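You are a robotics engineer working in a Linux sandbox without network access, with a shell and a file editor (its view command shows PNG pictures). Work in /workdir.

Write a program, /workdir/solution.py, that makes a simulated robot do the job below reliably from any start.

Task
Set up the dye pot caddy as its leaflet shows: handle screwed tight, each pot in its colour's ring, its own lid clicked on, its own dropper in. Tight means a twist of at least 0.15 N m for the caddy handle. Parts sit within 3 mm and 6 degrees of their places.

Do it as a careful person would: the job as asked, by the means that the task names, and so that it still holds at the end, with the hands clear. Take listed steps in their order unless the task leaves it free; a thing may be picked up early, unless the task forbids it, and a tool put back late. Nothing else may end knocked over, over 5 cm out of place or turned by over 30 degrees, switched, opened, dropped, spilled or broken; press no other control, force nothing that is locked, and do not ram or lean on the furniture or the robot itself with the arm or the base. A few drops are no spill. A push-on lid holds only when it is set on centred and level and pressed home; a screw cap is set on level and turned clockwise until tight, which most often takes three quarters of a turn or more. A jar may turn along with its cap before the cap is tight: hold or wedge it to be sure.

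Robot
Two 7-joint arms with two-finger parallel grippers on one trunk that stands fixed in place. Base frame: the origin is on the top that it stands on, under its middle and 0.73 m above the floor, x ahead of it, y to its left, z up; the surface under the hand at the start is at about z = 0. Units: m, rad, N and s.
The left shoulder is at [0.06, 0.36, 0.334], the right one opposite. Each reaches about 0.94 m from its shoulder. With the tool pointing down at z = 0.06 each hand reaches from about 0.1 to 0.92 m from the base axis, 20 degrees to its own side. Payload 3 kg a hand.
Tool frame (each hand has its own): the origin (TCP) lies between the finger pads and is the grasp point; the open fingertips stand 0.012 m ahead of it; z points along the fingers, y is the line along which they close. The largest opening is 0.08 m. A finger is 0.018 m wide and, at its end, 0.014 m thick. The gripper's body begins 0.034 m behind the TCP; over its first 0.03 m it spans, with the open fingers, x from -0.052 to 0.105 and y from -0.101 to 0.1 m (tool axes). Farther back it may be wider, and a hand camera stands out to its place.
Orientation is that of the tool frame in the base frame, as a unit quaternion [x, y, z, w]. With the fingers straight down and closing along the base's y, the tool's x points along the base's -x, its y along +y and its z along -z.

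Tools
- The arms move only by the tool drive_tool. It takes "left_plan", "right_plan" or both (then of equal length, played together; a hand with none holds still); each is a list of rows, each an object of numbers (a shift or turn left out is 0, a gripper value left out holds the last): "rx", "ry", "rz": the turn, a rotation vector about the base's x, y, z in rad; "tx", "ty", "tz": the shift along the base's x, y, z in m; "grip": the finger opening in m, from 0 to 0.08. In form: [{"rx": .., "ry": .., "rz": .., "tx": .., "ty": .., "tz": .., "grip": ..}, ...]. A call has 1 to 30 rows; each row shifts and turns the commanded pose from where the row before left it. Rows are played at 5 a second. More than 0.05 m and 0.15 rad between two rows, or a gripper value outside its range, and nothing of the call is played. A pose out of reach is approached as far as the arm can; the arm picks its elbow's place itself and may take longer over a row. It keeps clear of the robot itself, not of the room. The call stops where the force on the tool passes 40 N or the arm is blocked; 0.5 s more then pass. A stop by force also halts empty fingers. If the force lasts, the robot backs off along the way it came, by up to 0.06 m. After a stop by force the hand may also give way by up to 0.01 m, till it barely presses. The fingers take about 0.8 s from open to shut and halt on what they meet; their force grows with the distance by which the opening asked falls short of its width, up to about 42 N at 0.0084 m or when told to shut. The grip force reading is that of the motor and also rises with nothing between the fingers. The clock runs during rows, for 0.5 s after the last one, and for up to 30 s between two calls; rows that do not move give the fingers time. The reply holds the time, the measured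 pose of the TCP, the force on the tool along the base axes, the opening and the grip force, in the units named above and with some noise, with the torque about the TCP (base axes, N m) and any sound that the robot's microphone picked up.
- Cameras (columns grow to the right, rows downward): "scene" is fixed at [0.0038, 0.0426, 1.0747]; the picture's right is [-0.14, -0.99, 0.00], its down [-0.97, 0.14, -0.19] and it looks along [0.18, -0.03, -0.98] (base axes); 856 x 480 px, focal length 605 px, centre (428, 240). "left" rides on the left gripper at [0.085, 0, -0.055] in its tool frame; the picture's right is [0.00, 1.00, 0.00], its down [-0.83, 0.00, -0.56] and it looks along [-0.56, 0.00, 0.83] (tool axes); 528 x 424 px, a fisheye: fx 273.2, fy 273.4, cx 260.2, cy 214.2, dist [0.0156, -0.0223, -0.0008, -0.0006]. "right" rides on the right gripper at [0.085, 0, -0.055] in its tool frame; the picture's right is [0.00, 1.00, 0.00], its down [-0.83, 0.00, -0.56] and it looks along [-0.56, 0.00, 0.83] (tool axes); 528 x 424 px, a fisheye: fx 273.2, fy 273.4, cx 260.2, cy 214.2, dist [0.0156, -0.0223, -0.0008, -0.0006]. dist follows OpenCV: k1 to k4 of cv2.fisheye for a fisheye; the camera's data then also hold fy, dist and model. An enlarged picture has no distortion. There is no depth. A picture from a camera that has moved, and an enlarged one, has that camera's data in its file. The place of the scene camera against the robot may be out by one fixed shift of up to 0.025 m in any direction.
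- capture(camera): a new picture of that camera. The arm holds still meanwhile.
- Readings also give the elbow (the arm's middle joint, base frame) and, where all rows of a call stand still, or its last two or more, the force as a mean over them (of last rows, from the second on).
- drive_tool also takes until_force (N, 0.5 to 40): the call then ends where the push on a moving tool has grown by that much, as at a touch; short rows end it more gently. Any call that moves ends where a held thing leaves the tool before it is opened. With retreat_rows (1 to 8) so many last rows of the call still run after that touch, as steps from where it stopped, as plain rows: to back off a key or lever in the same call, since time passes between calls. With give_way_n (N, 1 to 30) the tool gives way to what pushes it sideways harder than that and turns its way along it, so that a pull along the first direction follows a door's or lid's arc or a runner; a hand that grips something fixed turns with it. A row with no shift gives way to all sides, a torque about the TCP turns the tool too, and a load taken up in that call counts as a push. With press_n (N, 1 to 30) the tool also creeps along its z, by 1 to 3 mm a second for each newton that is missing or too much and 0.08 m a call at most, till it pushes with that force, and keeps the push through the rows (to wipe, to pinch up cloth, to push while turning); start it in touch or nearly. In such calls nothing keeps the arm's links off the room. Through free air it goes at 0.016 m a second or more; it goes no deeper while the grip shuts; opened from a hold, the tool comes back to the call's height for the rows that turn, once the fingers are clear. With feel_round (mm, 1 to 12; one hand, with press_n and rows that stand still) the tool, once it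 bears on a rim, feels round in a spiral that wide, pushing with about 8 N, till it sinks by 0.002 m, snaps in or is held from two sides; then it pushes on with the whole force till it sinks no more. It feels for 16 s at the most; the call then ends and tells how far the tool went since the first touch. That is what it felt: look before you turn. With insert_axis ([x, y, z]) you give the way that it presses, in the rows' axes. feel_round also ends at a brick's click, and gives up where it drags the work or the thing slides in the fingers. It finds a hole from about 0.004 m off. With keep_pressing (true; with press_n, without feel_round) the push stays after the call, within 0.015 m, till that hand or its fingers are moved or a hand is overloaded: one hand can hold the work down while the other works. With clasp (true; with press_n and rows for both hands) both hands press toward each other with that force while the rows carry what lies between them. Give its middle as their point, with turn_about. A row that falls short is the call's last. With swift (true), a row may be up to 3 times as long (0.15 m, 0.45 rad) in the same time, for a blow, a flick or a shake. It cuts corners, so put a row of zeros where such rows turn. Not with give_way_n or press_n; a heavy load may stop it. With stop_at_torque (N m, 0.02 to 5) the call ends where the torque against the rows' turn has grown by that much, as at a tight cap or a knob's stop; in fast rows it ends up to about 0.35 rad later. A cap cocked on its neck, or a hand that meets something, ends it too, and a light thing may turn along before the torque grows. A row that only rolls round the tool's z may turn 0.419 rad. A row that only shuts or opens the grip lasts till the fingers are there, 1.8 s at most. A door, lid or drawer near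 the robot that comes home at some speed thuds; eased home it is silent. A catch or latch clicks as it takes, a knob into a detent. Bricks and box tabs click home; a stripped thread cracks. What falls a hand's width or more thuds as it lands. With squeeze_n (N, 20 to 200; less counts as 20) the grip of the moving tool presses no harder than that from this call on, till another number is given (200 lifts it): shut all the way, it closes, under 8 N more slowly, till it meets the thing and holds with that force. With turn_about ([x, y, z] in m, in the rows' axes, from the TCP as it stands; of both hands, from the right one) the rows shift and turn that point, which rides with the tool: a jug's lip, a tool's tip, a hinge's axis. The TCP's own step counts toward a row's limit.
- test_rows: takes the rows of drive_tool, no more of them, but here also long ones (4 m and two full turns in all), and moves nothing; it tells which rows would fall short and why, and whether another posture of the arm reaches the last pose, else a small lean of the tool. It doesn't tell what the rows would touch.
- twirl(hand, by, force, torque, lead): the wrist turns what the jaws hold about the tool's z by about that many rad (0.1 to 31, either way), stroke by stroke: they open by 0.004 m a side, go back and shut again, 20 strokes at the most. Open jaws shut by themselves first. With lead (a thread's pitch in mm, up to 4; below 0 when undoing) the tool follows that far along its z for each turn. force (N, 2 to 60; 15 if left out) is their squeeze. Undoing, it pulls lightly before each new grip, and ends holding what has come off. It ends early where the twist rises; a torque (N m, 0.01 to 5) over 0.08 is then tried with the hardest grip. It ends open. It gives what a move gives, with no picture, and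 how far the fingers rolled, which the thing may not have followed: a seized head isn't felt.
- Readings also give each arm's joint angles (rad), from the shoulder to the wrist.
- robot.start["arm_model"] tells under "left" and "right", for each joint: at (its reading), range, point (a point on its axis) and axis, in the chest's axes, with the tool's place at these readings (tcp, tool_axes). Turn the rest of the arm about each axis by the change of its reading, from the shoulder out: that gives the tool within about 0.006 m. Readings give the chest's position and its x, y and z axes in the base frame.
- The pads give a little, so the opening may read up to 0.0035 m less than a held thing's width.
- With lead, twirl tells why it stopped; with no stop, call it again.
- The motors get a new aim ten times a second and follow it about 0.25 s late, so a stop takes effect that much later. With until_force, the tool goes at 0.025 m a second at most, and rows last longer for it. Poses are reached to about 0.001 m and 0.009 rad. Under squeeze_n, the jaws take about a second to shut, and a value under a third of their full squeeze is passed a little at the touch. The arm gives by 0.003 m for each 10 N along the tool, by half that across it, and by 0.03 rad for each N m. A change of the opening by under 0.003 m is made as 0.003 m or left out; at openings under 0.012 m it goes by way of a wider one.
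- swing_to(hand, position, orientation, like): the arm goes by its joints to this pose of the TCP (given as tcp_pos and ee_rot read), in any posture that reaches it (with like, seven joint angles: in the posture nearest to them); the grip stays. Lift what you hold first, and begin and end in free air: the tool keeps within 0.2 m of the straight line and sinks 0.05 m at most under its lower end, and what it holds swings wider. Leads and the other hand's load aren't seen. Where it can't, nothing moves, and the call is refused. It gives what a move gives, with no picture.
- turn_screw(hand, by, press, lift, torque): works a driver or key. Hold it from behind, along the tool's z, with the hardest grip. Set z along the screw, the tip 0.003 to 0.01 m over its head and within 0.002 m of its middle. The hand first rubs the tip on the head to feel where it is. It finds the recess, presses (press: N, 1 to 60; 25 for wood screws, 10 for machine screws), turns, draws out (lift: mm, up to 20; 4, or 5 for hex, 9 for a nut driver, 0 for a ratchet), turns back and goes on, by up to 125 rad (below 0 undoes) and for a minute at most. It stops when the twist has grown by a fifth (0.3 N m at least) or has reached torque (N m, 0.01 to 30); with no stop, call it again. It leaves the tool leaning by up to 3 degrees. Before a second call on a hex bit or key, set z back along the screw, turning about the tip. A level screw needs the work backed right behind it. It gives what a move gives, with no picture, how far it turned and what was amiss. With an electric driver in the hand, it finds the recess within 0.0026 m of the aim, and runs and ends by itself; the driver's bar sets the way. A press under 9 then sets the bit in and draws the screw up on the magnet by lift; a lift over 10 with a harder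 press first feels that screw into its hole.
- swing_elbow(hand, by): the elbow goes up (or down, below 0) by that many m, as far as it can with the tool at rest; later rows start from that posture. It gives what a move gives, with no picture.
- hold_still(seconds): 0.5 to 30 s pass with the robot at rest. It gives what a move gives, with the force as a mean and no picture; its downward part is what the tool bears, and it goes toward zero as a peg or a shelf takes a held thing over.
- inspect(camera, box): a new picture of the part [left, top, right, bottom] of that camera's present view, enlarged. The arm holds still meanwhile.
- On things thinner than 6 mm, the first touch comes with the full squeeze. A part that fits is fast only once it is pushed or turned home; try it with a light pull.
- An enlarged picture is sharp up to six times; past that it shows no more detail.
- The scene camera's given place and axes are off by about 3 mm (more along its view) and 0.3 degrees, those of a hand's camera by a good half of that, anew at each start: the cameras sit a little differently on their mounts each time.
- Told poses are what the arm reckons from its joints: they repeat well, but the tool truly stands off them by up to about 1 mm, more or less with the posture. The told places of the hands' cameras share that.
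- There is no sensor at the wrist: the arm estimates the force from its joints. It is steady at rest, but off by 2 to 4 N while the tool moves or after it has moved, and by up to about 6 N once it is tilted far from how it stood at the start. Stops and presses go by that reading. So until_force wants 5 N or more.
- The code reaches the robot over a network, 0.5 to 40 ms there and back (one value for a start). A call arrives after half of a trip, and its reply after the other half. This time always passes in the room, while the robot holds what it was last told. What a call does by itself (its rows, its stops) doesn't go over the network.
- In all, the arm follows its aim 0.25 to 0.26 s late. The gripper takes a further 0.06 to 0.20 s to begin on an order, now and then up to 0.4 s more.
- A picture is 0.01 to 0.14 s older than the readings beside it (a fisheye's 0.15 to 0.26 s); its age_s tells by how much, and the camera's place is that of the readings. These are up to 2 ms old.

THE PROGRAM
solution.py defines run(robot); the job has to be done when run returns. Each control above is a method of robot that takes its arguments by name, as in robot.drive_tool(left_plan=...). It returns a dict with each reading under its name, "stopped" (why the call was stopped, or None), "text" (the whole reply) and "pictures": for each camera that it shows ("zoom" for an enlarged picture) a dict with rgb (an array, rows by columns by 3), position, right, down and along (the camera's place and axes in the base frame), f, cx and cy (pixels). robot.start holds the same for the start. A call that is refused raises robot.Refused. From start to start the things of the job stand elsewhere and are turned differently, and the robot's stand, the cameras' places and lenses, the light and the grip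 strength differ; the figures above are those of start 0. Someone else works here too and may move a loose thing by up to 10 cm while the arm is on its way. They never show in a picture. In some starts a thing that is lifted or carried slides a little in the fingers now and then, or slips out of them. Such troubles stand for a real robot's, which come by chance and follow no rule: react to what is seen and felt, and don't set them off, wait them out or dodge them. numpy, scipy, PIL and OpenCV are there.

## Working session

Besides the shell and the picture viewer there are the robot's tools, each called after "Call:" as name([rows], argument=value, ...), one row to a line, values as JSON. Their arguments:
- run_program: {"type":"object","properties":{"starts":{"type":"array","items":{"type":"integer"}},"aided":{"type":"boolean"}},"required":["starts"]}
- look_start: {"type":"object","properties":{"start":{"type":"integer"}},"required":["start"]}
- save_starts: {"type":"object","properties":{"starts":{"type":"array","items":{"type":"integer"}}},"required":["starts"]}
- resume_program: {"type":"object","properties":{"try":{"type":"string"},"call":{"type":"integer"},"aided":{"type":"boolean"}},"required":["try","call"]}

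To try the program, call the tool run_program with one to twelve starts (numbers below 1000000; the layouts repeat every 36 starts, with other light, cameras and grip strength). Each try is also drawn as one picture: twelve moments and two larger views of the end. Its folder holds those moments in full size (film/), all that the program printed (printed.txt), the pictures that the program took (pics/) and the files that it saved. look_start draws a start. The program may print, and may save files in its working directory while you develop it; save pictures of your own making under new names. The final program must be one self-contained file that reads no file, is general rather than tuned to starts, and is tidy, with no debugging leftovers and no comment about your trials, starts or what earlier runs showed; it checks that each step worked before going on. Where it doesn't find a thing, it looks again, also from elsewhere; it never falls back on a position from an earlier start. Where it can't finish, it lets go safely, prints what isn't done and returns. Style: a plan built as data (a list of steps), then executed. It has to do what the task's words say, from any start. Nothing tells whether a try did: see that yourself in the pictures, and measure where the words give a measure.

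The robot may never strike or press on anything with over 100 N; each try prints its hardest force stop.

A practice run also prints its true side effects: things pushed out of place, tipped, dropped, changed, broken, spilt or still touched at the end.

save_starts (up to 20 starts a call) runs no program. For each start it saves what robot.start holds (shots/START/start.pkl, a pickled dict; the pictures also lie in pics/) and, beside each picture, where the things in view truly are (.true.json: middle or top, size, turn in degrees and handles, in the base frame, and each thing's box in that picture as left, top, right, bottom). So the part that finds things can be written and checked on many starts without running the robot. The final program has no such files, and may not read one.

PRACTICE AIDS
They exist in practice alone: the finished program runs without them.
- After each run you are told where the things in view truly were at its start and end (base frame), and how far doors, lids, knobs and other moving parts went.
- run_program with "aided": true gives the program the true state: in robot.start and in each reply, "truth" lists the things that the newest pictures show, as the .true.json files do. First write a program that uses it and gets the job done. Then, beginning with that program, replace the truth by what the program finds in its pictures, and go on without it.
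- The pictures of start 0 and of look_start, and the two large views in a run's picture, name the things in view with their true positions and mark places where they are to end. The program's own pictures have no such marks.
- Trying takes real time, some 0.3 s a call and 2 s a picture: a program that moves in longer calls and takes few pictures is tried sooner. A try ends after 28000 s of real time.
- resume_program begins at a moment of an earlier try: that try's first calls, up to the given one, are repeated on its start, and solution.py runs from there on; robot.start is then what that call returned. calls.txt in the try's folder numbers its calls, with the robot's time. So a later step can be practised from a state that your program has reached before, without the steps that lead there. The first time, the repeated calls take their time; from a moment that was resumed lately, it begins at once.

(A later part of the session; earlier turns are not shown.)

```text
truly, at the end (base frame, m): pot caddy middle [0.289, 0.104, 0.019], turned 12.0 degrees; dye pot middle [0.451, -0.253, 0.029], turned 119.0 degrees; dropper middle [0.461, 0.258, 0.058], turned -92.0 degrees; dye pot middle [0.339, 0.405, 0.029], turned 62.0 degrees; dropper middle [0.463, 0.352, 0.058], turned -92.0 degrees; dye pot middle [0.381, -0.09, 0.029], turned 96.0 degrees; dropper middle [0.46, 0.209, 0.058], turned -92.0 degrees; dye pot middle [0.647, 0.271, 0.029], turned 21.0 degrees; dropper middle [0.462, 0.307, 0.058], turned -92.0 degrees; caddy handle middle [0.428, -0.388, 0.02], turned -11.0 degrees; pot lid middle [0.464, 0.09, 0.011], turned -132.0 degrees; pot lid middle [0.239, -0.225, 0.011], turned 66.0 degrees; pot lid middle [0.327, 0.305, 0.011], turned 89.0 degrees; pot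 lid middle [0.209, -0.392, 0.011], turned 46.0 degrees; dye pot caddy leaflet middle [0.617, -0.026, 0.133], turned -90.0 degrees
swing [ 0.271 -0.775  0.486] want [-1.1  -0.3  -0.    2.   -0.    1.44  0.  ] dq [ 0.03 -0.   -0.03  0.   -0.01  0.    0.01] dp [-0.2  0.3  0.2] real 3.0 sim 3.4
swing [0.48 0.36 0.33] want [ 0.   -0.07 -0.    2.11 -0.    1.59  0.  ] dq [-0.07 -0.    0.07  0.    0.01 -0.   -0.01] dp [0.2 0.6 0.2] real 1.9 sim 1.2
swing [0.44 0.04 0.35] want [ 0.26 -0.11  0.39  2.12  0.13  1.24  0.6 ] dq [-0.02 -0.    0.02 -0.   -0.    0.    0.  ] dp [-0.5 -0.1  0.3] real 1.3 sim 1.5
swing [0.3  0.1  0.33] want [ 0.55 -0.28  0.07  2.37  0.36  1.58  0.52] dq [-0.   -0.    0.01  0.    0.   -0.   -0.  ] dp [-0.3  0.2 -0.2] real 1.4 sim 1.2
swing [0.271 0.775 0.486] want [-1.1  -0.3  -0.    2.   -0.    1.44  0.  ] dq [ 0.03 -0.   -0.03  0.   -0.01  0.    0.01] dp [-0.5 -0.3 -0.2] real 3.4 sim 3.4
swing [ 0.48 -0.36  0.33] want [ 0.   -0.07 -0.    2.11 -0.    1.59  0.  ] dq [-0.03  0.    0.03 -0.    0.    0.   -0.  ] dp [0.2 0.2 0. ] real 1.8 sim 2.5
swing [ 0.44 -0.04  0.35] want [ 0.26 -0.11  0.39  2.12  0.13  1.24  0.6 ] dq [ 0.02  0.   -0.02 -0.   -0.01  0.    0.01] dp [-0.1  0.7 -0.3] real 1.3 sim 1.5
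swing [ 0.3  -0.1   0.33] want [ 0.55 -0.28  0.07  2.37  0.36  1.58  0.52] dq [-0.   -0.01  0.    0.    0.   -0.   -0.  ] dp [-1.  -0.3 -0.1] real 1.1 sim 1.2

start 9: the program ran to its end; ended at 29 s after 21 calls; force stops 0; side effects: none; picture: runs/013_start9/film.png
truly, at the start (base frame, m): pot caddy middle [0.385, 0.132, 0.019], turned -178.0 degrees; dye pot middle [0.305, -0.049, 0.029], turned -14.0 degrees; dropper middle [0.468, 0.33, 0.058], turned -96.0 degrees; dye pot middle [0.146, 0.157, 0.029], turned -177.0 degrees; dropper middle [0.476, 0.424, 0.058], turned -96.0 degrees; dye pot middle [0.358, -0.198, 0.029], turned -180.0 degrees; dropper middle [0.464, 0.282, 0.058], turned -96.0 degrees; dye pot middle [0.219, 0.265, 0.029], turned -61.0 degrees; dropper middle [0.472, 0.379, 0.058], turned -96.0 degrees; caddy handle middle [0.44, -0.057, 0.02], turned 100.0 degrees; pot lid middle [0.137, 0.057, 0.011], turned 105.0 degrees; pot lid middle [0.355, 0.465, 0.011], turned -112.0 degrees; pot lid middle [0.143, -0.085, 0.011], turned -78.0 degrees; dye pot caddy leaflet middle [0.625, 0.171, 0.133], turned -90.0 degrees; dropper block middle [0.469, 0.354, 0.02], turned -96.0 degrees; white two-by-three brick middle [0.353, 0.751, 0.012], turned 88.0 degrees
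truly, at the end (base frame, m): pot caddy middle [0.385, 0.132, 0.019], turned -178.0 degrees; dye pot middle [0.305, -0.049, 0.029], turned -14.0 degrees; dropper middle [0.468, 0.33, 0.058], turned -96.0 degrees; dye pot middle [0.146, 0.157, 0.029], turned -177.0 degrees; dropper middle [0.476, 0.424, 0.058], turned -96.0 degrees; dye pot middle [0.358, -0.198, 0.029], turned -180.0 degrees; dropper middle [0.464, 0.282, 0.058], turned -96.0 degrees; dye pot middle [0.219, 0.265, 0.029], turned -61.0 degrees; dropper middle [0.472, 0.379, 0.058], turned -96.0 degrees; caddy handle middle [0.44, -0.057, 0.02], turned 100.0 degrees; pot lid middle [0.137, 0.057, 0.011], turned 105.0 degrees; pot lid middle [0.078, -0.195, 0.011], turned 96.0 degrees; pot lid middle [0.355, 0.465, 0.011], turned -112.0 degrees; pot lid middle [0.143, -0.085, 0.011], turned -78.0 degrees; catch tray middle [0.29, -0.41, 0.013], turned -84.0 degrees
swing [ 0.271 -0.775  0.486] want [-1.1  -0.3  -0.    2.   -0.    1.44  0.  ] dq [ 0.04 -0.   -0.04  0.   -0.01 -0.    0.01] dp [-0.8 -0.3  0.2] real 3.8 sim 3.6
swing [0.48 0.36 0.33] want [ 0.   -0.07 -0.    2.11 -0.    1.59  0.  ] dq [-0.01 -0.    0.    0.01  0.   -0.   -0.  ] dp [-0.5  0.4 -0.3] real 2.8 sim 2.2
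swing [0.44 0.04 0.35] want [ 0.26 -0.11  0.39  2.12  0.13  1.24  0.6 ] dq [ 0.04  0.   -0.04  0.   -0.    0.   -0.  ] dp [0.5 0.6 0. ] real 2.3 sim 2.4
swing [0.3  0.1  0.33] want [ 0.55 -0.28  0.07  2.37  0.36  1.58  0.52] dq [-0. -0.  0. -0. -0. -0. -0.] dp [ 0.1 -0.3  0.6] real 1.5 sim 1.3
swing [0.271 0.775 0.486] want [-1.1  -0.3  -0.    2.   -0.    1.44  0.  ] dq [ 0.04 -0.   -0.04  0.   -0.01  0.    0.01] dp [ 0.7 -0.3 -0.2] real 3.7 sim 4.1
swing [ 0.48 -0.36  0.33] want [ 0.   -0.07 -0.    2.11 -0.    1.59  0.  ] dq [-0.08 -0.    0.08  0.    0.   -0.   -0.  ] dp [-0.1  0.2  0.5] real 3.5 sim 2.6
swing [ 0.44 -0.04  0.35] want [ 0.26 -0.11  0.39  2.12  0.13  1.24  0.6 ] dq [-0.03  0.    0.03 -0.   -0.    0.   -0.  ] dp [ 0.6 -0.3 -0.2] real 2.8 sim 2.3
swing [ 0.3  -0.1   0.33] want [ 0.55 -0.28  0.07  2.37  0.36  1.58  0.52] dq [ 0. -0. -0.  0. -0.  0.  0.] dp [ 0.1 -0.5  0.6] real 1.9 sim 2.1

start 10: the program ran to its end; ended at 27 s after 21 calls; force stops 0; side effects: none; picture: runs/013_start10/film.png
truly, at the start (base frame, m): pot caddy middle [0.266, 0.155, 0.019], turned -77.0 degrees; dye pot middle [0.231, -0.131, 0.029], turned -76.0 degrees; dropper middle [0.421, 0.36, 0.058], turned -87.0 degrees; dye pot middle [0.534, 0.446, 0.029], turned 34.0 degrees; dropper middle [0.413, 0.455, 0.058], turned -87.0 degrees; dye pot middle [0.078, -0.185, 0.029], turned -98.0 degrees; dropper middle [0.423, 0.312, 0.058], turned -87.0 degrees; dye pot middle [0.328, 0.355, 0.029], turned -44.0 degrees; dropper middle [0.417, 0.41, 0.058], turned -87.0 degrees; caddy handle middle [0.428, 0.017, 0.02], turned 92.0 degrees; pot lid middle [0.249, 0.498, 0.011], turned -169.0 degrees; pot lid middle [0.501, -0.192, 0.011], turned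 -17.0 degrees; pot lid middle [0.06, 0.235, 0.011], turned 104.0 degrees; pot lid middle [0.244, -0.041, 0.011], turned -104.0 degrees; dye pot caddy leaflet middle [0.574, 0.14, 0.133], turned -90.0 degrees; dropper block middle [0.418, 0.384, 0.02], turned -87.0 degrees
truly, at the end (base frame, m): pot caddy middle [0.266, 0.155, 0.019], turned -77.0 degrees; dye pot middle [0.231, -0.131, 0.029], turned -76.0 degrees; dropper middle [0.421, 0.36, 0.058], turned -87.0 degrees; dye pot middle [0.534, 0.446, 0.029], turned 34.0 degrees; dropper middle [0.413, 0.455, 0.058], turned -87.0 degrees; dye pot middle [0.078, -0.185, 0.029], turned -98.0 degrees; dropper middle [0.423, 0.312, 0.058], turned -87.0 degrees; dye pot middle [0.328, 0.355, 0.029], turned -44.0 degrees; dropper middle [0.417, 0.41, 0.058], turned -87.0 degrees; caddy handle middle [0.428, 0.017, 0.02], turned 92.0 degrees; pot lid middle [0.249, 0.498, 0.011], turned -169.0 degrees; pot lid middle [0.501, -0.192, 0.011], turned -17.0 degrees; pot lid middle [0.06, 0.235, 0.011], turned 104.0 degrees; pot lid middle [0.244, -0.041, 0.011], turned -104.0 degrees; plunger middle [0.37, -0.375, 0.063], turned 90.0 degrees; catch tray middle [0.24, -0.36, 0.013], turned -84.0 degrees
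swing [ 0.271 -0.775  0.486] want [-1.1  -0.3  -0.    2.   -0.    1.44  0.  ] dq [ 0.04 -0.   -0.04  0.   -0.01  0.    0.01] dp [-0.4  0.3 -0.2] real 3.8 sim 3.7
swing [0.48 0.36 0.33] want [ 0.   -0.07 -0.    2.11 -0.    1.59  0.  ] dq [-0. -0.  0.  0.  0. -0. -0.] dp [-0.1 -0.2 -0.2] real 3.6 sim 2.4
swing [0.44 0.04 0.35] want [ 0.26 -0.11  0.39  2.12  0.13  1.24  0.6 ] dq [ 0.04  0.   -0.04 -0.   -0.01  0.    0.01] dp [-0.8  0.5 -0.5] real 1.5 sim 1.6
swing [0.3  0.1  0.33] want [ 0.55 -0.28  0.07  2.37  0.36  1.58  0.52] dq [-0. -0.  0.  0. -0. -0.  0.] dp [-0.5  0.3  0.2] real 1.4 sim 1.3
swing [0.271 0.775 0.486] want [-1.1  -0.3  -0.    2.   -0.    1.44  0.  ] dq [ 0.05  0.   -0.04 -0.   -0.01  0.    0.01] dp [ 0.3 -0.3 -0.1] real 4.8 sim 4.1
swing [ 0.48 -0.36  0.33] want [ 0.   -0.07 -0.    2.11 -0.    1.59  0.  ] dq [-0.05 -0.    0.05  0.    0.   -0.   -0.  ] dp [-0.4 -0.1 -0.3] real 3.1 sim 2.5
swing [ 0.44 -0.04  0.35] want [ 0.26 -0.11  0.39  2.12  0.13  1.24  0.6 ] dq [ 0.  0. -0. -0. -0.  0.  0.] dp [-0.3  0.7 -0.3] real 1.8 sim 1.7
swing [ 0.3  -0.1   0.33] want [ 0.55 -0.28  0.07  2.37  0.36  1.58  0.52] dq [ 0. -0.  0.  0. -0. -0. -0.] dp [-0.3 -0.8  0.2] real 1.2 sim 1.3

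start 11: the program ran to its end; ended at 26 s after 21 calls; force stops 0; side effects: none; picture: runs/013_start11/film.png
truly, at the start (base frame, m): pot caddy middle [0.353, -0.092, 0.019], turned -91.0 degrees; dye pot middle [0.419, -0.31, 0.029], turned -168.0 degrees; dropper middle [0.401, 0.107, 0.058], turned -83.0 degrees; dye pot middle [0.324, 0.353, 0.029], turned 8.0 degrees; dropper middle [0.388, 0.2, 0.058], turned -83.0 degrees; dye pot middle [0.31, -0.29, 0.029], turned 50.0 degrees; dropper middle [0.406, 0.059, 0.058], turned -83.0 degrees; dye pot middle [0.575, 0.125, 0.029], turned 11.0 degrees; dropper middle [0.394, 0.156, 0.058], turned -83.0 degrees; caddy handle middle [0.501, -0.473, 0.02], turned 115.0 degrees; pot lid middle [0.127, 0.153, 0.011], turned 116.0 degrees; pot lid middle [0.155, 0.013, 0.011], turned 177.0 degrees; pot lid middle [0.125, -0.107, 0.011], turned 85.0 degrees; dye pot caddy leaflet middle [0.574, -0.137, 0.133], turned -91.0 degrees; dropper block middle [0.396, 0.13, 0.02], turned -83.0 degrees; plunger middle [0.42, -0.625, 0.063], turned 90.0 degrees
truly, at the end (base frame, m): pot caddy middle [0.353, -0.092, 0.019], turned -91.0 degrees; dye pot middle [0.419, -0.31, 0.029], turned -168.0 degrees; dropper middle [0.401, 0.107, 0.058], turned -83.0 degrees; dye pot middle [0.324, 0.353, 0.029], turned 8.0 degrees; dropper middle [0.388, 0.2, 0.058], turned -83.0 degrees; dye pot middle [0.31, -0.29, 0.029], turned 50.0 degrees; dropper middle [0.406, 0.059, 0.058], turned -83.0 degrees; dye pot middle [0.575, 0.125, 0.029], turned 11.0 degrees; dropper middle [0.394, 0.156, 0.058], turned -83.0 degrees; caddy handle middle [0.501, -0.473, 0.02], turned 115.0 degrees; pot lid middle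 [0.127, 0.153, 0.011], turned 116.0 degrees; pot lid middle [0.208, -0.444, 0.011], turned -5.0 degrees; pot lid middle [0.155, 0.013, 0.011], turned 177.0 degrees; pot lid middle [0.125, -0.107, 0.011], turned 85.0 degrees; dye pot caddy leaflet middle [0.574, -0.137, 0.133], turned -91.0 degrees; dropper block middle [0.396, 0.13, 0.02], turned -83.0 degrees
swing [ 0.271 -0.775  0.486] want [-1.1  -0.3  -0.    2.   -0.    1.44  0.  ] dq [ 0.03 -0.   -0.03  0.   -0.01  0.    0.  ] dp [-0.3 -0.1  0.2] real 3.0 sim 2.6
swing [0.48 0.36 0.33] want [ 0.   -0.07 -0.    2.11 -0.    1.59  0.  ] dq [ 0.12 -0.   -0.12  0.   -0.   -0.    0.01] dp [-0.1  0.1 -0.3] real 2.3 sim 1.5
swing [0.44 0.04 0.35] want [ 0.26 -0.11  0.39  2.12  0.13  1.24  0.6 ] dq [ 0.01  0.   -0.01 -0.   -0.    0.01  0.  ] dp [-0.2  0.  -0.1] real 2.0 sim 1.5
swing [0.3  0.1  0.33] want [ 0.55 -0.28  0.07  2.37  0.36  1.58  0.52] dq [ 0. -0. -0.  0.  0. -0. -0.] dp [-0.1 -0.6  0.3] real 1.6 sim 1.2
swing [0.271 0.775 0.486] want [-1.1  -0.3  -0.    2.   -0.    1.44  0.  ] dq [ 0.04  0.   -0.04 -0.   -0.    0.    0.  ] dp [-0.7  0.2  0.1] real 3.9 sim 3.3
swing [ 0.48 -0.36  0.33] want [ 0.   -0.07 -0.    2.11 -0.    1.59  0.  ] dq [-0.08 -0.    0.07 -0.    0.    0.   -0.01] dp [-0.2 -0.2  1. ] real 4.3 sim 3.2
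swing [ 0.44 -0.04  0.35] want [ 0.26 -0.11  0.39  2.12  0.13  1.24  0.6 ] dq [-0.02  0.    0.02 -0.   -0.    0.   -0.  ] dp [ 0.8 -1.   0. ] real 2.6 sim 2.4
swing [ 0.3  -0.1   0.33] want [ 0.55 -0.28  0.07  2.37  0.36  1.58  0.52] dq [-0.   -0.    0.    0.   -0.   -0.01 -0.  ] dp [ 0.4 -0.6 -0.1] real 1.6 sim 1.3

start 13: the program ran to its end; ended at 25 s after 21 calls; force stops 0; side effects: none; picture: runs/013_start13/film.png
truly, at the start (base frame, m): pot caddy middle [0.38, 0.058, 0.019], turned -95.0 degrees; dye pot middle [0.354, -0.275, 0.029], turned 162.0 degrees; dropper middle [0.388, 0.29, 0.058], turned -114.0 degrees; dye pot middle [0.289, 0.355, 0.029], turned -80.0 degrees; dropper middle [0.425, 0.377, 0.058], turned -114.0 degrees; dye pot middle [0.305, -0.146, 0.029], turned -71.0 degrees; dropper middle [0.368, 0.246, 0.058], turned -114.0 degrees; dye pot middle [0.583, 0.354, 0.029], turned 143.0 degrees; dropper middle [0.408, 0.336, 0.058], turned -114.0 degrees; caddy handle middle [0.579, -0.243, 0.02], turned -155.0 degrees; pot lid middle [0.184, 0.158, 0.011], turned -83.0 degrees; pot lid middle [0.156, -0.213, 0.011], turned -114.0 degrees; pot lid middle [0.276, 0.259, 0.011], turned -57.0 degrees; pot lid middle [0.206, 0.004, 0.011], turned 100.0 degrees; dye pot caddy leaflet middle [0.617, 0.078, 0.133], turned -90.0 degrees; dropper block middle [0.397, 0.313, 0.02], turned -114.0 degrees
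truly, at the end (base frame, m): pot caddy middle [0.38, 0.058, 0.019], turned -95.0 degrees; dye pot middle [0.354, -0.275, 0.029], turned 162.0 degrees; dropper middle [0.388, 0.29, 0.058], turned -114.0 degrees; dye pot middle [0.289, 0.355, 0.029], turned -80.0 degrees; dropper middle [0.425, 0.377, 0.058], turned -114.0 degrees; dye pot middle [0.305, -0.146, 0.029], turned -71.0 degrees; dropper middle [0.368, 0.246, 0.058], turned -114.0 degrees; dye pot middle [0.583, 0.354, 0.029], turned 143.0 degrees; dropper middle [0.408, 0.336, 0.058], turned -114.0 degrees; caddy handle middle [0.579, -0.243, 0.02], turned -155.0 degrees; pot lid middle [0.184, 0.158, 0.011], turned -83.0 degrees; pot lid middle [0.156, -0.213, 0.011], turned -114.0 degrees; pot lid middle [0.276, 0.259, 0.011], turned -57.0 degrees; pot lid middle [0.206, 0.004, 0.011], turned 100.0 degrees; dye pot caddy leaflet middle [0.617, 0.078, 0.133], turned -90.0 degrees
swing [ 0.271 -0.775  0.486] want [-1.1  -0.3  -0.    2.   -0.    1.44  0.  ] dq [ 0.03 -0.   -0.03  0.   -0.01  0.    0.  ] dp [-0.5 -0.   0.4] real 3.5 sim 3.3
swing [0.48 0.36 0.33] want [ 0.   -0.07 -0.    2.11 -0.    1.59  0.  ] dq [-0.08 -0.    0.08  0.    0.   -0.   -0.01] dp [-0.3 -0.2  0. ] real 2.5 sim 1.4
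swing [0.44 0.04 0.35] want [ 0.26 -0.11  0.39  2.12  0.13  1.24  0.6 ] dq [-0.02  0.    0.02 -0.   -0.    0.01 -0.  ] dp [-0.2 -0.5  0. ] real 1.6 sim 1.5
swing [0.3  0.1  0.33] want [ 0.55 -0.28  0.07  2.37  0.36  1.58  0.52] dq [-0. -0.  0.  0.  0. -0. -0.] dp [0.1 0.2 0.4] real 1.7 sim 1.3
swing [0.271 0.775 0.486] want [-1.1  -0.3  -0.    2.   -0.    1.44  0.  ] dq [ 0.05 -0.   -0.04 -0.   -0.01  0.    0.01] dp [-0.2 -0.3  0.1] real 3.5 sim 3.5
swing [ 0.48 -0.36  0.33] want [ 0.   -0.07 -0.    2.11 -0.    1.59  0.  ] dq [-0.01 -0.    0.02  0.    0.   -0.    0.  ] dp [-0.1  0.5 -0.2] real 3.3 sim 2.6
swing [ 0.44 -0.04  0.35] want [ 0.26 -0.11  0.39  2.12  0.13  1.24  0.6 ] dq [ 0.03  0.   -0.03 -0.   -0.01  0.    0.01] dp [-0.9  0.8 -0.4] real 2.0 sim 1.6
swing [ 0.3  -0.1   0.33] want [ 0.55 -0.28  0.07  2.37  0.36  1.58  0.52] dq [ 0. -0.  0.  0. -0. -0.  0.] dp [0.2 0.2 0. ] real 1.6 sim 1.3

start 15: the program ran to its end; ended at 29 s after 21 calls; force stops 0; side effects: none; picture: runs/013_start15/film.png
truly, at the start (base frame, m): pot caddy middle [0.283, 0.094, 0.019], turned -98.0 degrees; dye pot middle [0.347, -0.099, 0.029], turned 3.0 degrees; dropper middle [0.394, 0.301, 0.058], turned -93.0 degrees; dye pot middle [0.542, 0.408, 0.029], turned -45.0 degrees; dropper middle [0.398, 0.395, 0.058], turned -93.0 degrees; dropper middle [0.392, 0.252, 0.058], turned -93.0 degrees; dye pot middle [0.297, 0.386, 0.029], turned -6.0 degrees; dropper middle [0.396, 0.35, 0.058], turned -93.0 degrees; caddy handle middle [0.326, -0.241, 0.02], turned 86.0 degrees; pot lid middle [0.294, 0.263, 0.011], turned -26.0 degrees; pot lid middle [0.325, 0.521, 0.011], turned -121.0 degrees; pot lid middle [0.264, -0.089, 0.011], turned -28.0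 degrees; dye pot caddy leaflet middle [0.541, 0.073, 0.133], turned -89.0 degrees; dropper block middle [0.394, 0.325, 0.02], turned -93.0 degrees; white two-by-three brick middle [0.303, 0.751, 0.012], turned 88.0 degrees
truly, at the end (base frame, m): pot caddy middle [0.283, 0.094, 0.019], turned -98.0 degrees; dye pot middle [0.347, -0.099, 0.029], turned 3.0 degrees; dropper middle [0.394, 0.301, 0.058], turned -93.0 degrees; dye pot middle [0.542, 0.408, 0.029], turned -45.0 degrees; dropper middle [0.398, 0.395, 0.058], turned -93.0 degrees; dye pot middle [0.08, 0.099, 0.029], turned 50.0 degrees; dropper middle [0.392, 0.252, 0.058], turned -93.0 degrees; dye pot middle [0.297, 0.386, 0.029], turned -6.0 degrees; dropper middle [0.396, 0.35, 0.058], turned -93.0 degrees; caddy handle middle [0.326, -0.241, 0.02], turned 86.0 degrees; pot lid middle [0.294, 0.263, 0.011], turned -26.0 degrees; pot lid middle [0.151, -0.082, 0.011], turned -120.0 degrees; pot lid middle [0.325, 0.521, 0.011], turned -121.0 degrees; pot lid middle [0.264, -0.089, 0.011], turned -28.0 degrees; dye pot caddy leaflet middle [0.541, 0.073, 0.133], turned -89.0 degrees; plunger middle [0.37, -0.425, 0.063], turned 90.0 degrees
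swing [ 0.271 -0.775  0.486] want [-1.1  -0.3  -0.    2.   -0.    1.44  0.  ] dq [ 0.03  0.   -0.03 -0.   -0.01  0.    0.01] dp [-0.2  0.1 -0. ] real 3.1 sim 3.7
swing [0.48 0.36 0.33] want [ 0.   -0.07 -0.    2.11 -0.    1.59  0.  ] dq [-0.03  0.    0.03 -0.    0.    0.    0.  ] dp [0.4 0.  0.5] real 2.8 sim 2.0
swing [0.44 0.04 0.35] want [ 0.26 -0.11  0.39  2.12  0.13  1.24  0.6 ] dq [ 0.02  0.   -0.02 -0.   -0.01  0.   -0.  ] dp [ 0.4  1.  -0.1] real 2.0 sim 2.4
swing [0.3  0.1  0.33] want [ 0.55 -0.28  0.07  2.37  0.36  1.58  0.52] dq [-0.01 -0.    0.01  0.    0.   -0.   -0.  ] dp [-0.5  0.2 -0.2] real 1.5 sim 2.0
swing [0.271 0.775 0.486] want [-1.1  -0.3  -0.    2.   -0.    1.44  0.  ] dq [ 0.04 -0.   -0.04  0.   -0.01  0.    0.  ] dp [-0.8  0.1 -0.1] real 3.9 sim 3.3
swing [ 0.48 -0.36  0.33] want [ 0.   -0.07 -0.    2.11 -0.    1.59  0.  ] dq [-0.03  0.    0.03 -0.    0.    0.    0.  ] dp [0.2 0.9 0.2] real 3.0 sim 2.5
swing [ 0.44 -0.04  0.35] want [ 0.26 -0.11  0.39  2.12  0.13  1.24  0.6 ] dq [ 0.02  0.   -0.02  0.    0.    0.   -0.  ] dp [ 0.5 -1.   0.1] real 1.9 sim 2.3
swing [ 0.3  -0.1   0.33] want [ 0.55 -0.28  0.07  2.37  0.36  1.58  0.52] dq [ 0.  0. -0. -0. -0. -0. -0.] dp [0.3 0.2 0. ] real 1.8 sim 2.1

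start 19: the program ran to its end; ended at 27 s after 21 calls; force stops 0; side effects: none; picture: runs/013_start19/film.png
truly, at the start (base frame, m): pot caddy middle [0.243, -0.09, 0.019], turned -85.0 degrees; dye pot middle [0.44, -0.395, 0.029], turned -18.0 degrees; dropper middle [0.402, 0.01, 0.058], turned -93.0 degrees; dye pot middle [0.294, 0.119, 0.029], turned -155.0 degrees; dropper middle [0.406, 0.104, 0.058], turned -93.0 degrees; dye pot middle [0.43, -0.303, 0.029], turned 8.0 degrees; dropper middle [0.4, -0.039, 0.058], turned -93.0 degrees; dropper middle [0.404, 0.059, 0.058], turned -93.0 degrees; caddy handle middle [0.434, -0.207, 0.02], turned 174.0 degrees; pot lid middle [0.233, -0.267, 0.011], turned 41.0 degrees; pot lid middle [0.279, -0.448, 0.011], turned 116.0 degrees; pot lid middle [0.172, 0.169, 0.011], turned 144.0 degrees; pot lid middle [0.178, -0.419, 0.011], turned -34.0 degrees; dye pot caddy leaflet middle [0.624, -0.11, 0.133], turned -90.0 degrees; plunger middle [0.42, -0.625, 0.063], turned 90.0 degrees; dropper block middle [0.402, 0.034, 0.02], turned -93.0 degrees
truly, at the end (base frame, m): pot caddy middle [0.243, -0.09, 0.019], turned -85.0 degrees; dye pot middle [0.44, -0.395, 0.029], turned -18.0 degrees; dropper middle [0.402, 0.01, 0.058], turned -93.0 degrees; dye pot middle [0.294, 0.119, 0.029], turned -155.0 degrees; dropper middle [0.406, 0.104, 0.058], turned -93.0 degrees; dye pot middle [0.43, -0.303, 0.029], turned 8.0 degrees; dropper middle [0.4, -0.039, 0.058], turned -93.0 degrees; dye pot middle [0.072, 0.132, 0.029], turned 58.0 degrees; dropper middle [0.404, 0.059, 0.058], turned -93.0 degrees; caddy handle middle [0.434, -0.207, 0.02], turned 174.0 degrees; pot lid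 middle [0.233, -0.267, 0.011], turned 41.0 degrees; pot lid middle [0.279, -0.448, 0.011], turned 116.0 degrees; pot lid middle [0.172, 0.169, 0.011], turned 144.0 degrees; pot lid middle [0.178, -0.419, 0.011], turned -34.0 degrees; dropper block middle [0.402, 0.034, 0.02], turned -93.0 degrees; dye pot caddy leaflet middle [0.624, -0.11, 0.133], turned -90.0 degrees
swing [ 0.271 -0.775  0.486] want [-1.1  -0.3  -0.    2.   -0.    1.44  0.  ] dq [ 0.03 -0.   -0.03  0.   -0.01 -0.    0.  ] dp [-0.3 -0.1  0.4] real 3.0 sim 2.7
swing [0.48 0.36 0.33] want [ 0.   -0.07 -0.    2.11 -0.    1.59  0.  ] dq [ 0.04 -0.   -0.05  0.    0.   -0.    0.  ] dp [-0.6 -0.1  0.3] real 2.4 sim 1.2
swing [0.44 0.04 0.35] want [ 0.26 -0.11  0.39  2.12  0.13  1.24  0.6 ] dq [ 0.09  0.   -0.09  0.   -0.01 -0.    0.01] dp [ 0.1  1.1 -0.3] real 2.1 sim 2.4
swing [0.3  0.1  0.33] want [ 0.55 -0.28  0.07  2.37  0.36  1.58  0.52] dq [-0.    0.    0.   -0.   -0.   -0.   -0.01] dp [0.8 0.5 0. ] real 1.7 sim 1.3
swing [0.271 0.775 0.486] want [-1.1  -0.3  -0.    2.   -0.    1.44  0.  ] dq [ 0.05  0.   -0.04 -0.   -0.01  0.    0.01] dp [0.2 0.4 0.3] real 4.6 sim 4.1
swing [ 0.48 -0.36  0.33] want [ 0.   -0.07 -0.    2.11 -0.    1.59  0.  ] dq [-0.04 -0.    0.05  0.   -0.   -0.   -0.  ] dp [-0.3  0.2 -0.2] real 3.5 sim 2.4
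swing [ 0.44 -0.04  0.35] want [ 0.26 -0.11  0.39  2.12  0.13  1.24  0.6 ] dq [ 0.01 -0.   -0.01  0.   -0.   -0.    0.  ] dp [ 0.   0.1 -0.2] real 1.8 sim 2.3
swing [ 0.3  -0.1   0.33] want [ 0.55 -0.28  0.07  2.37  0.36  1.58  0.52] dq [-0.01 -0.01  0.    0.01  0.   -0.01 -0.  ] dp [ 0.3 -0.3 -0.1] real 1.3 sim 1.3

start 21: the program ran to its end; ended at 26 s after 21 calls; force stops 0; side effects: none; picture: runs/013_start21/film.png
truly, at the start (base frame, m): pot caddy middle [0.337, 0.143, 0.019], turned -76.0 degrees; dye pot middle [0.241, -0.185, 0.029], turned 164.0 degrees; dropper middle [0.429, 0.397, 0.058], turned -83.0 degrees; dye pot middle [0.147, 0.206, 0.029], turned 170.0 degrees; dropper middle [0.416, 0.491, 0.058], turned -83.0 degrees; dye pot middle [0.311, -0.065, 0.029], turned -180.0 degrees; dropper middle [0.435, 0.349, 0.058], turned -83.0 degrees; dye pot middle [0.209, 0.406, 0.029], turned 67.0 degrees; dropper middle [0.422, 0.446, 0.058], turned -83.0 degrees; caddy handle middle [0.139, -0.192, 0.02], turned 91.0 degrees; pot lid middle [0.318, 0.455, 0.011], turned 111.0 degrees; pot lid middle [0.41, -0.123, 0.011], turned 6.0 degrees; pot lid middle [0.298, 0.56, 0.011], turned -118.0 degrees; pot lid middle [0.127, -0.059, 0.011], turned 16.0 degrees; dye pot caddy leaflet middle [0.574, 0.14, 0.133], turned -90.0 degrees; dropper block middle [0.424, 0.421, 0.02], turned -83.0 degrees
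truly, at the end (base frame, m): pot caddy middle [0.337, 0.143, 0.019], turned -76.0 degrees; dye pot middle [0.241, -0.185, 0.029], turned 164.0 degrees; dropper middle [0.429, 0.397, 0.058], turned -83.0 degrees; dye pot middle [0.147, 0.206, 0.029], turned 170.0 degrees; dropper middle [0.416, 0.491, 0.058], turned -83.0 degrees; dye pot middle [0.311, -0.065, 0.029], turned -180.0 degrees; dropper middle [0.435, 0.349, 0.058], turned -83.0 degrees; dye pot middle [0.209, 0.406, 0.029], turned 67.0 degrees; dropper middle [0.422, 0.446, 0.058], turned -83.0 degrees; caddy handle middle [0.139, -0.192, 0.02], turned 91.0 degrees; pot lid middle [0.318, 0.455, 0.011], turned 111.0 degrees; pot lid middle [0.41, -0.123, 0.011], turned 6.0 degrees; pot lid middle [0.298, 0.56, 0.011], turned -118.0 degrees; pot lid middle [0.127, -0.059, 0.011], turned 16.0 degrees; plunger middle [0.37, -0.375, 0.063], turned 90.0 degrees; catch tray middle [0.24, -0.36, 0.013], turned -84.0 degrees
swing [ 0.271 -0.775  0.486] want [-1.1  -0.3  -0.    2.   -0.    1.44  0.  ] dq [ 0.04 -0.   -0.04  0.   -0.01  0.    0.01] dp [-0.2 -0.4  0.6] real 3.5 sim 3.6
swing [0.48 0.36 0.33] want [ 0.   -0.07 -0.    2.11 -0.    1.59  0.  ] dq [ 0.03  0.   -0.03 -0.   -0.    0.   -0.  ] dp [ 0.3 -0.4 -0.6] real 2.8 sim 2.1
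swing [0.44 0.04 0.35] want [ 0.26 -0.11  0.39  2.12  0.13  1.24  0.6 ] dq [ 0.07  0.   -0.07 -0.   -0.01  0.    0.01] dp [ 0.2 -0.2  0.2] real 1.4 sim 1.7
swing [0.3  0.1  0.33] want [ 0.55 -0.28  0.07  2.37  0.36  1.58  0.52] dq [-0.   -0.    0.    0.    0.   -0.   -0.01] dp [-0.1  0.2  0.1] real 0.9 sim 1.3
swing [0.271 0.775 0.486] want [-1.1  -0.3  -0.    2.   -0.    1.44  0.  ] dq [ 0.04 -0.   -0.03 -0.   -0.01  0.    0.  ] dp [-0.2  0.   0.6] real 3.1 sim 3.5
swing [ 0.48 -0.36  0.33] want [ 0.   -0.07 -0.    2.11 -0.    1.59  0.  ] dq [-0.01  0.    0.01 -0.    0.    0.   -0.  ] dp [ 0.3 -0.1 -0.5] real 3.0 sim 2.5
swing [ 0.44 -0.04  0.35] want [ 0.26 -0.11  0.39  2.12  0.13  1.24  0.6 ] dq [ 0.03  0.   -0.03  0.   -0.   -0.    0.  ] dp [-0.2  0.2  0. ] real 1.5 sim 1.6
swing [ 0.3  -0.1   0.33] want [ 0.55 -0.28  0.07  2.37  0.36  1.58  0.52] dq [-0. -0.  0.  0.  0. -0. -0.] dp [-0.8 -0.1 -0.3] real 1.4 sim 1.2

start 29: the program ran to its end; ended at 25 s after 21 calls; force stops 0; side effects: none; picture: runs/013_start29/film.png
truly, at the start (base frame, m): pot caddy middle [0.312, 0.057, 0.019], turned -84.0 degrees; dye pot middle [0.302, -0.122, 0.029], turned 0.0 degrees; dropper middle [0.376, 0.26, 0.058], turned -98.0 degrees; dye pot middle [0.225, 0.331, 0.029], turned -154.0 degrees; dropper middle [0.388, 0.354, 0.058], turned -98.0 degrees; dye pot middle [0.285, -0.227, 0.029], turned -77.0 degrees; dropper middle [0.369, 0.213, 0.058], turned -98.0 degrees; dye pot middle [0.145, 0.241, 0.029], turned 119.0 degrees; dropper middle [0.382, 0.31, 0.058], turned -98.0 degrees; caddy handle middle [0.424, -0.193, 0.02], turned -41.0 degrees; pot lid middle [0.509, 0.355, 0.011], turned -105.0 degrees; pot lid middle [0.217, -0.331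, 0.011], turned 90.0 degrees; pot lid middle [0.137, 0.101, 0.011], turned 65.0 degrees; pot lid middle [0.022, -0.155, 0.011], turned 162.0 degrees; dye pot caddy leaflet middle [0.574, 0.04, 0.133], turned -90.0 degrees; dropper block middle [0.378, 0.284, 0.02], turned -98.0 degrees
truly, at the end (base frame, m): pot caddy middle [0.312, 0.057, 0.019], turned -84.0 degrees; dye pot middle [0.302, -0.122, 0.029], turned 0.0 degrees; dropper middle [0.376, 0.26, 0.058], turned -98.0 degrees; dye pot middle [0.225, 0.331, 0.029], turned -154.0 degrees; dropper middle [0.388, 0.354, 0.058], turned -98.0 degrees; dye pot middle [0.285, -0.227, 0.029], turned -77.0 degrees; dropper middle [0.369, 0.213, 0.058], turned -98.0 degrees; dye pot middle [0.145, 0.241, 0.029], turned 119.0 degrees; dropper middle [0.382, 0.31, 0.058], turned -98.0 degrees; caddy handle middle [0.424, -0.193, 0.02], turned -41.0 degrees; pot lid middle [0.509, 0.355, 0.011], turned -105.0 degrees; pot lid middle [0.217, -0.331, 0.011], turned 90.0 degrees; pot lid middle [0.137, 0.101, 0.011], turned 65.0 degrees; pot lid middle [0.022, -0.155, 0.011], turned 162.0 degrees; dye pot caddy leaflet middle [0.574, 0.04, 0.133], turned -90.0 degrees
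swing [ 0.271 -0.775  0.486] want [-1.1  -0.3  -0.    2.   -0.    1.44  0.  ] dq [ 0.03  0.   -0.03 -0.   -0.01  0.    0.01] dp [-0.4  0.1  0.1] real 3.0 sim 3.5
swing [0.48 0.36 0.33] want [ 0.   -0.07 -0.    2.11 -0.    1.59  0.  ] dq [-0.04 -0.    0.04 -0.    0.    0.   -0.  ] dp [-0.1 -0.4  0.5] real 1.8 sim 1.2
swing [0.44 0.04 0.35] want [ 0.26 -0.11  0.39  2.12  0.13  1.24  0.6 ] dq [ 0.01  0.   -0.01 -0.   -0.01  0.    0.01] dp [-0.3 -0.7 -0.4] real 1.4 sim 1.7
swing [0.3  0.1  0.33] want [ 0.55 -0.28  0.07  2.37  0.36  1.58  0.52] dq [-0. -0.  0.  0.  0. -0. -0.] dp [-0.2  0.   0. ] real 1.3 sim 1.2
swing [0.271 0.775 0.486] want [-1.1  -0.3  -0.    2.   -0.    1.44  0.  ] dq [ 0.04 -0.   -0.03  0.   -0.01 -0.    0.  ] dp [ 0.2 -0.1  0.2] real 2.5 sim 3.3
swing [ 0.48 -0.36  0.33] want [ 0.   -0.07 -0.    2.11 -0.    1.59  0.  ] dq [-0.08  0.    0.08 -0.    0.    0.   -0.  ] dp [ 0.3  0.4 -0.1] real 2.1 sim 2.5
swing [ 0.44 -0.04  0.35] want [ 0.26 -0.11  0.39  2.12  0.13  1.24  0.6 ] dq [-0.03 -0.    0.02 -0.    0.    0.    0.  ] dp [-0.6  0.2 -0.3] real 1.7 sim 1.5
swing [ 0.3  -0.1   0.33] want [ 0.55 -0.28  0.07  2.37  0.36  1.58  0.52] dq [-0.    0.    0.    0.    0.   -0.   -0.01] dp [-0.1 -0.1  0.2] real 1.1 sim 1.2
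```

```bash
cd /workdir; ls; ls dev runs | head -80; ls -la --time-style=full-iso runs/013_start*/printed.txt
```

```text
dev
pics
runs
shots
solution.py
start0
view
dev:
cam0.py
kin0.py
layouts.py
lib0.py
mast.py
montage.py
pad.py
prof.py

runs:
002_start1
005_start0
006_start0
007_start28
008_start0
009_start0
010_start0
011_start0
012_start0
013_start0
013_start1
013_start10
013_start11
013_start13
013_start15
013_start19
013_start21
013_start29
013_start3
013_start7
013_start9
-rw-r--r-- 1 agent agent 1263 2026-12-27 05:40:14.354056537 +0000 runs/013_start0/printed.txt
-rw-r--r-- 1 agent agent 1238 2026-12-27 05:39:49.357447808 +0000 runs/013_start1/printed.txt
-rw-r--r-- 1 agent agent 1210 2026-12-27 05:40:16.079501981 +0000 runs/013_start10/printed.txt
-rw-r--r-- 1 agent agent 1252 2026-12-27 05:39:51.890004389 +0000 runs/013_start11/printed.txt
-rw-r--r-- 1 agent agent 1232 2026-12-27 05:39:47.769072334 +0000 runs/013_start13/printed.txt
-rw-r--r-- 1 agent agent 1243 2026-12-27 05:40:40.134402226 +0000 runs/013_start15/printed.txt
-rw-r--r-- 1 agent agent 1260 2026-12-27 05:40:11.602329418 +0000 runs/013_start19/printed.txt
-rw-r--r-- 1 agent agent 1252 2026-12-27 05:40:41.785074612 +0000 runs/013_start21/printed.txt
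-rw-r--r-- 1 agent agent 1252 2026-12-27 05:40:35.472537032 +0000 runs/013_start29/printed.txt
-rw-r--r-- 1 agent agent 1263 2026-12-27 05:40:20.141905656 +0000 runs/013_start3/printed.txt
-rw-r--r-- 1 agent agent 1260 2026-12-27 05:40:33.046846357 +0000 runs/013_start7/printed.txt
-rw-r--r-- 1 agent agent 1235 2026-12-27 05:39:48.153727657 +0000 runs/013_start9/printed.txt
```

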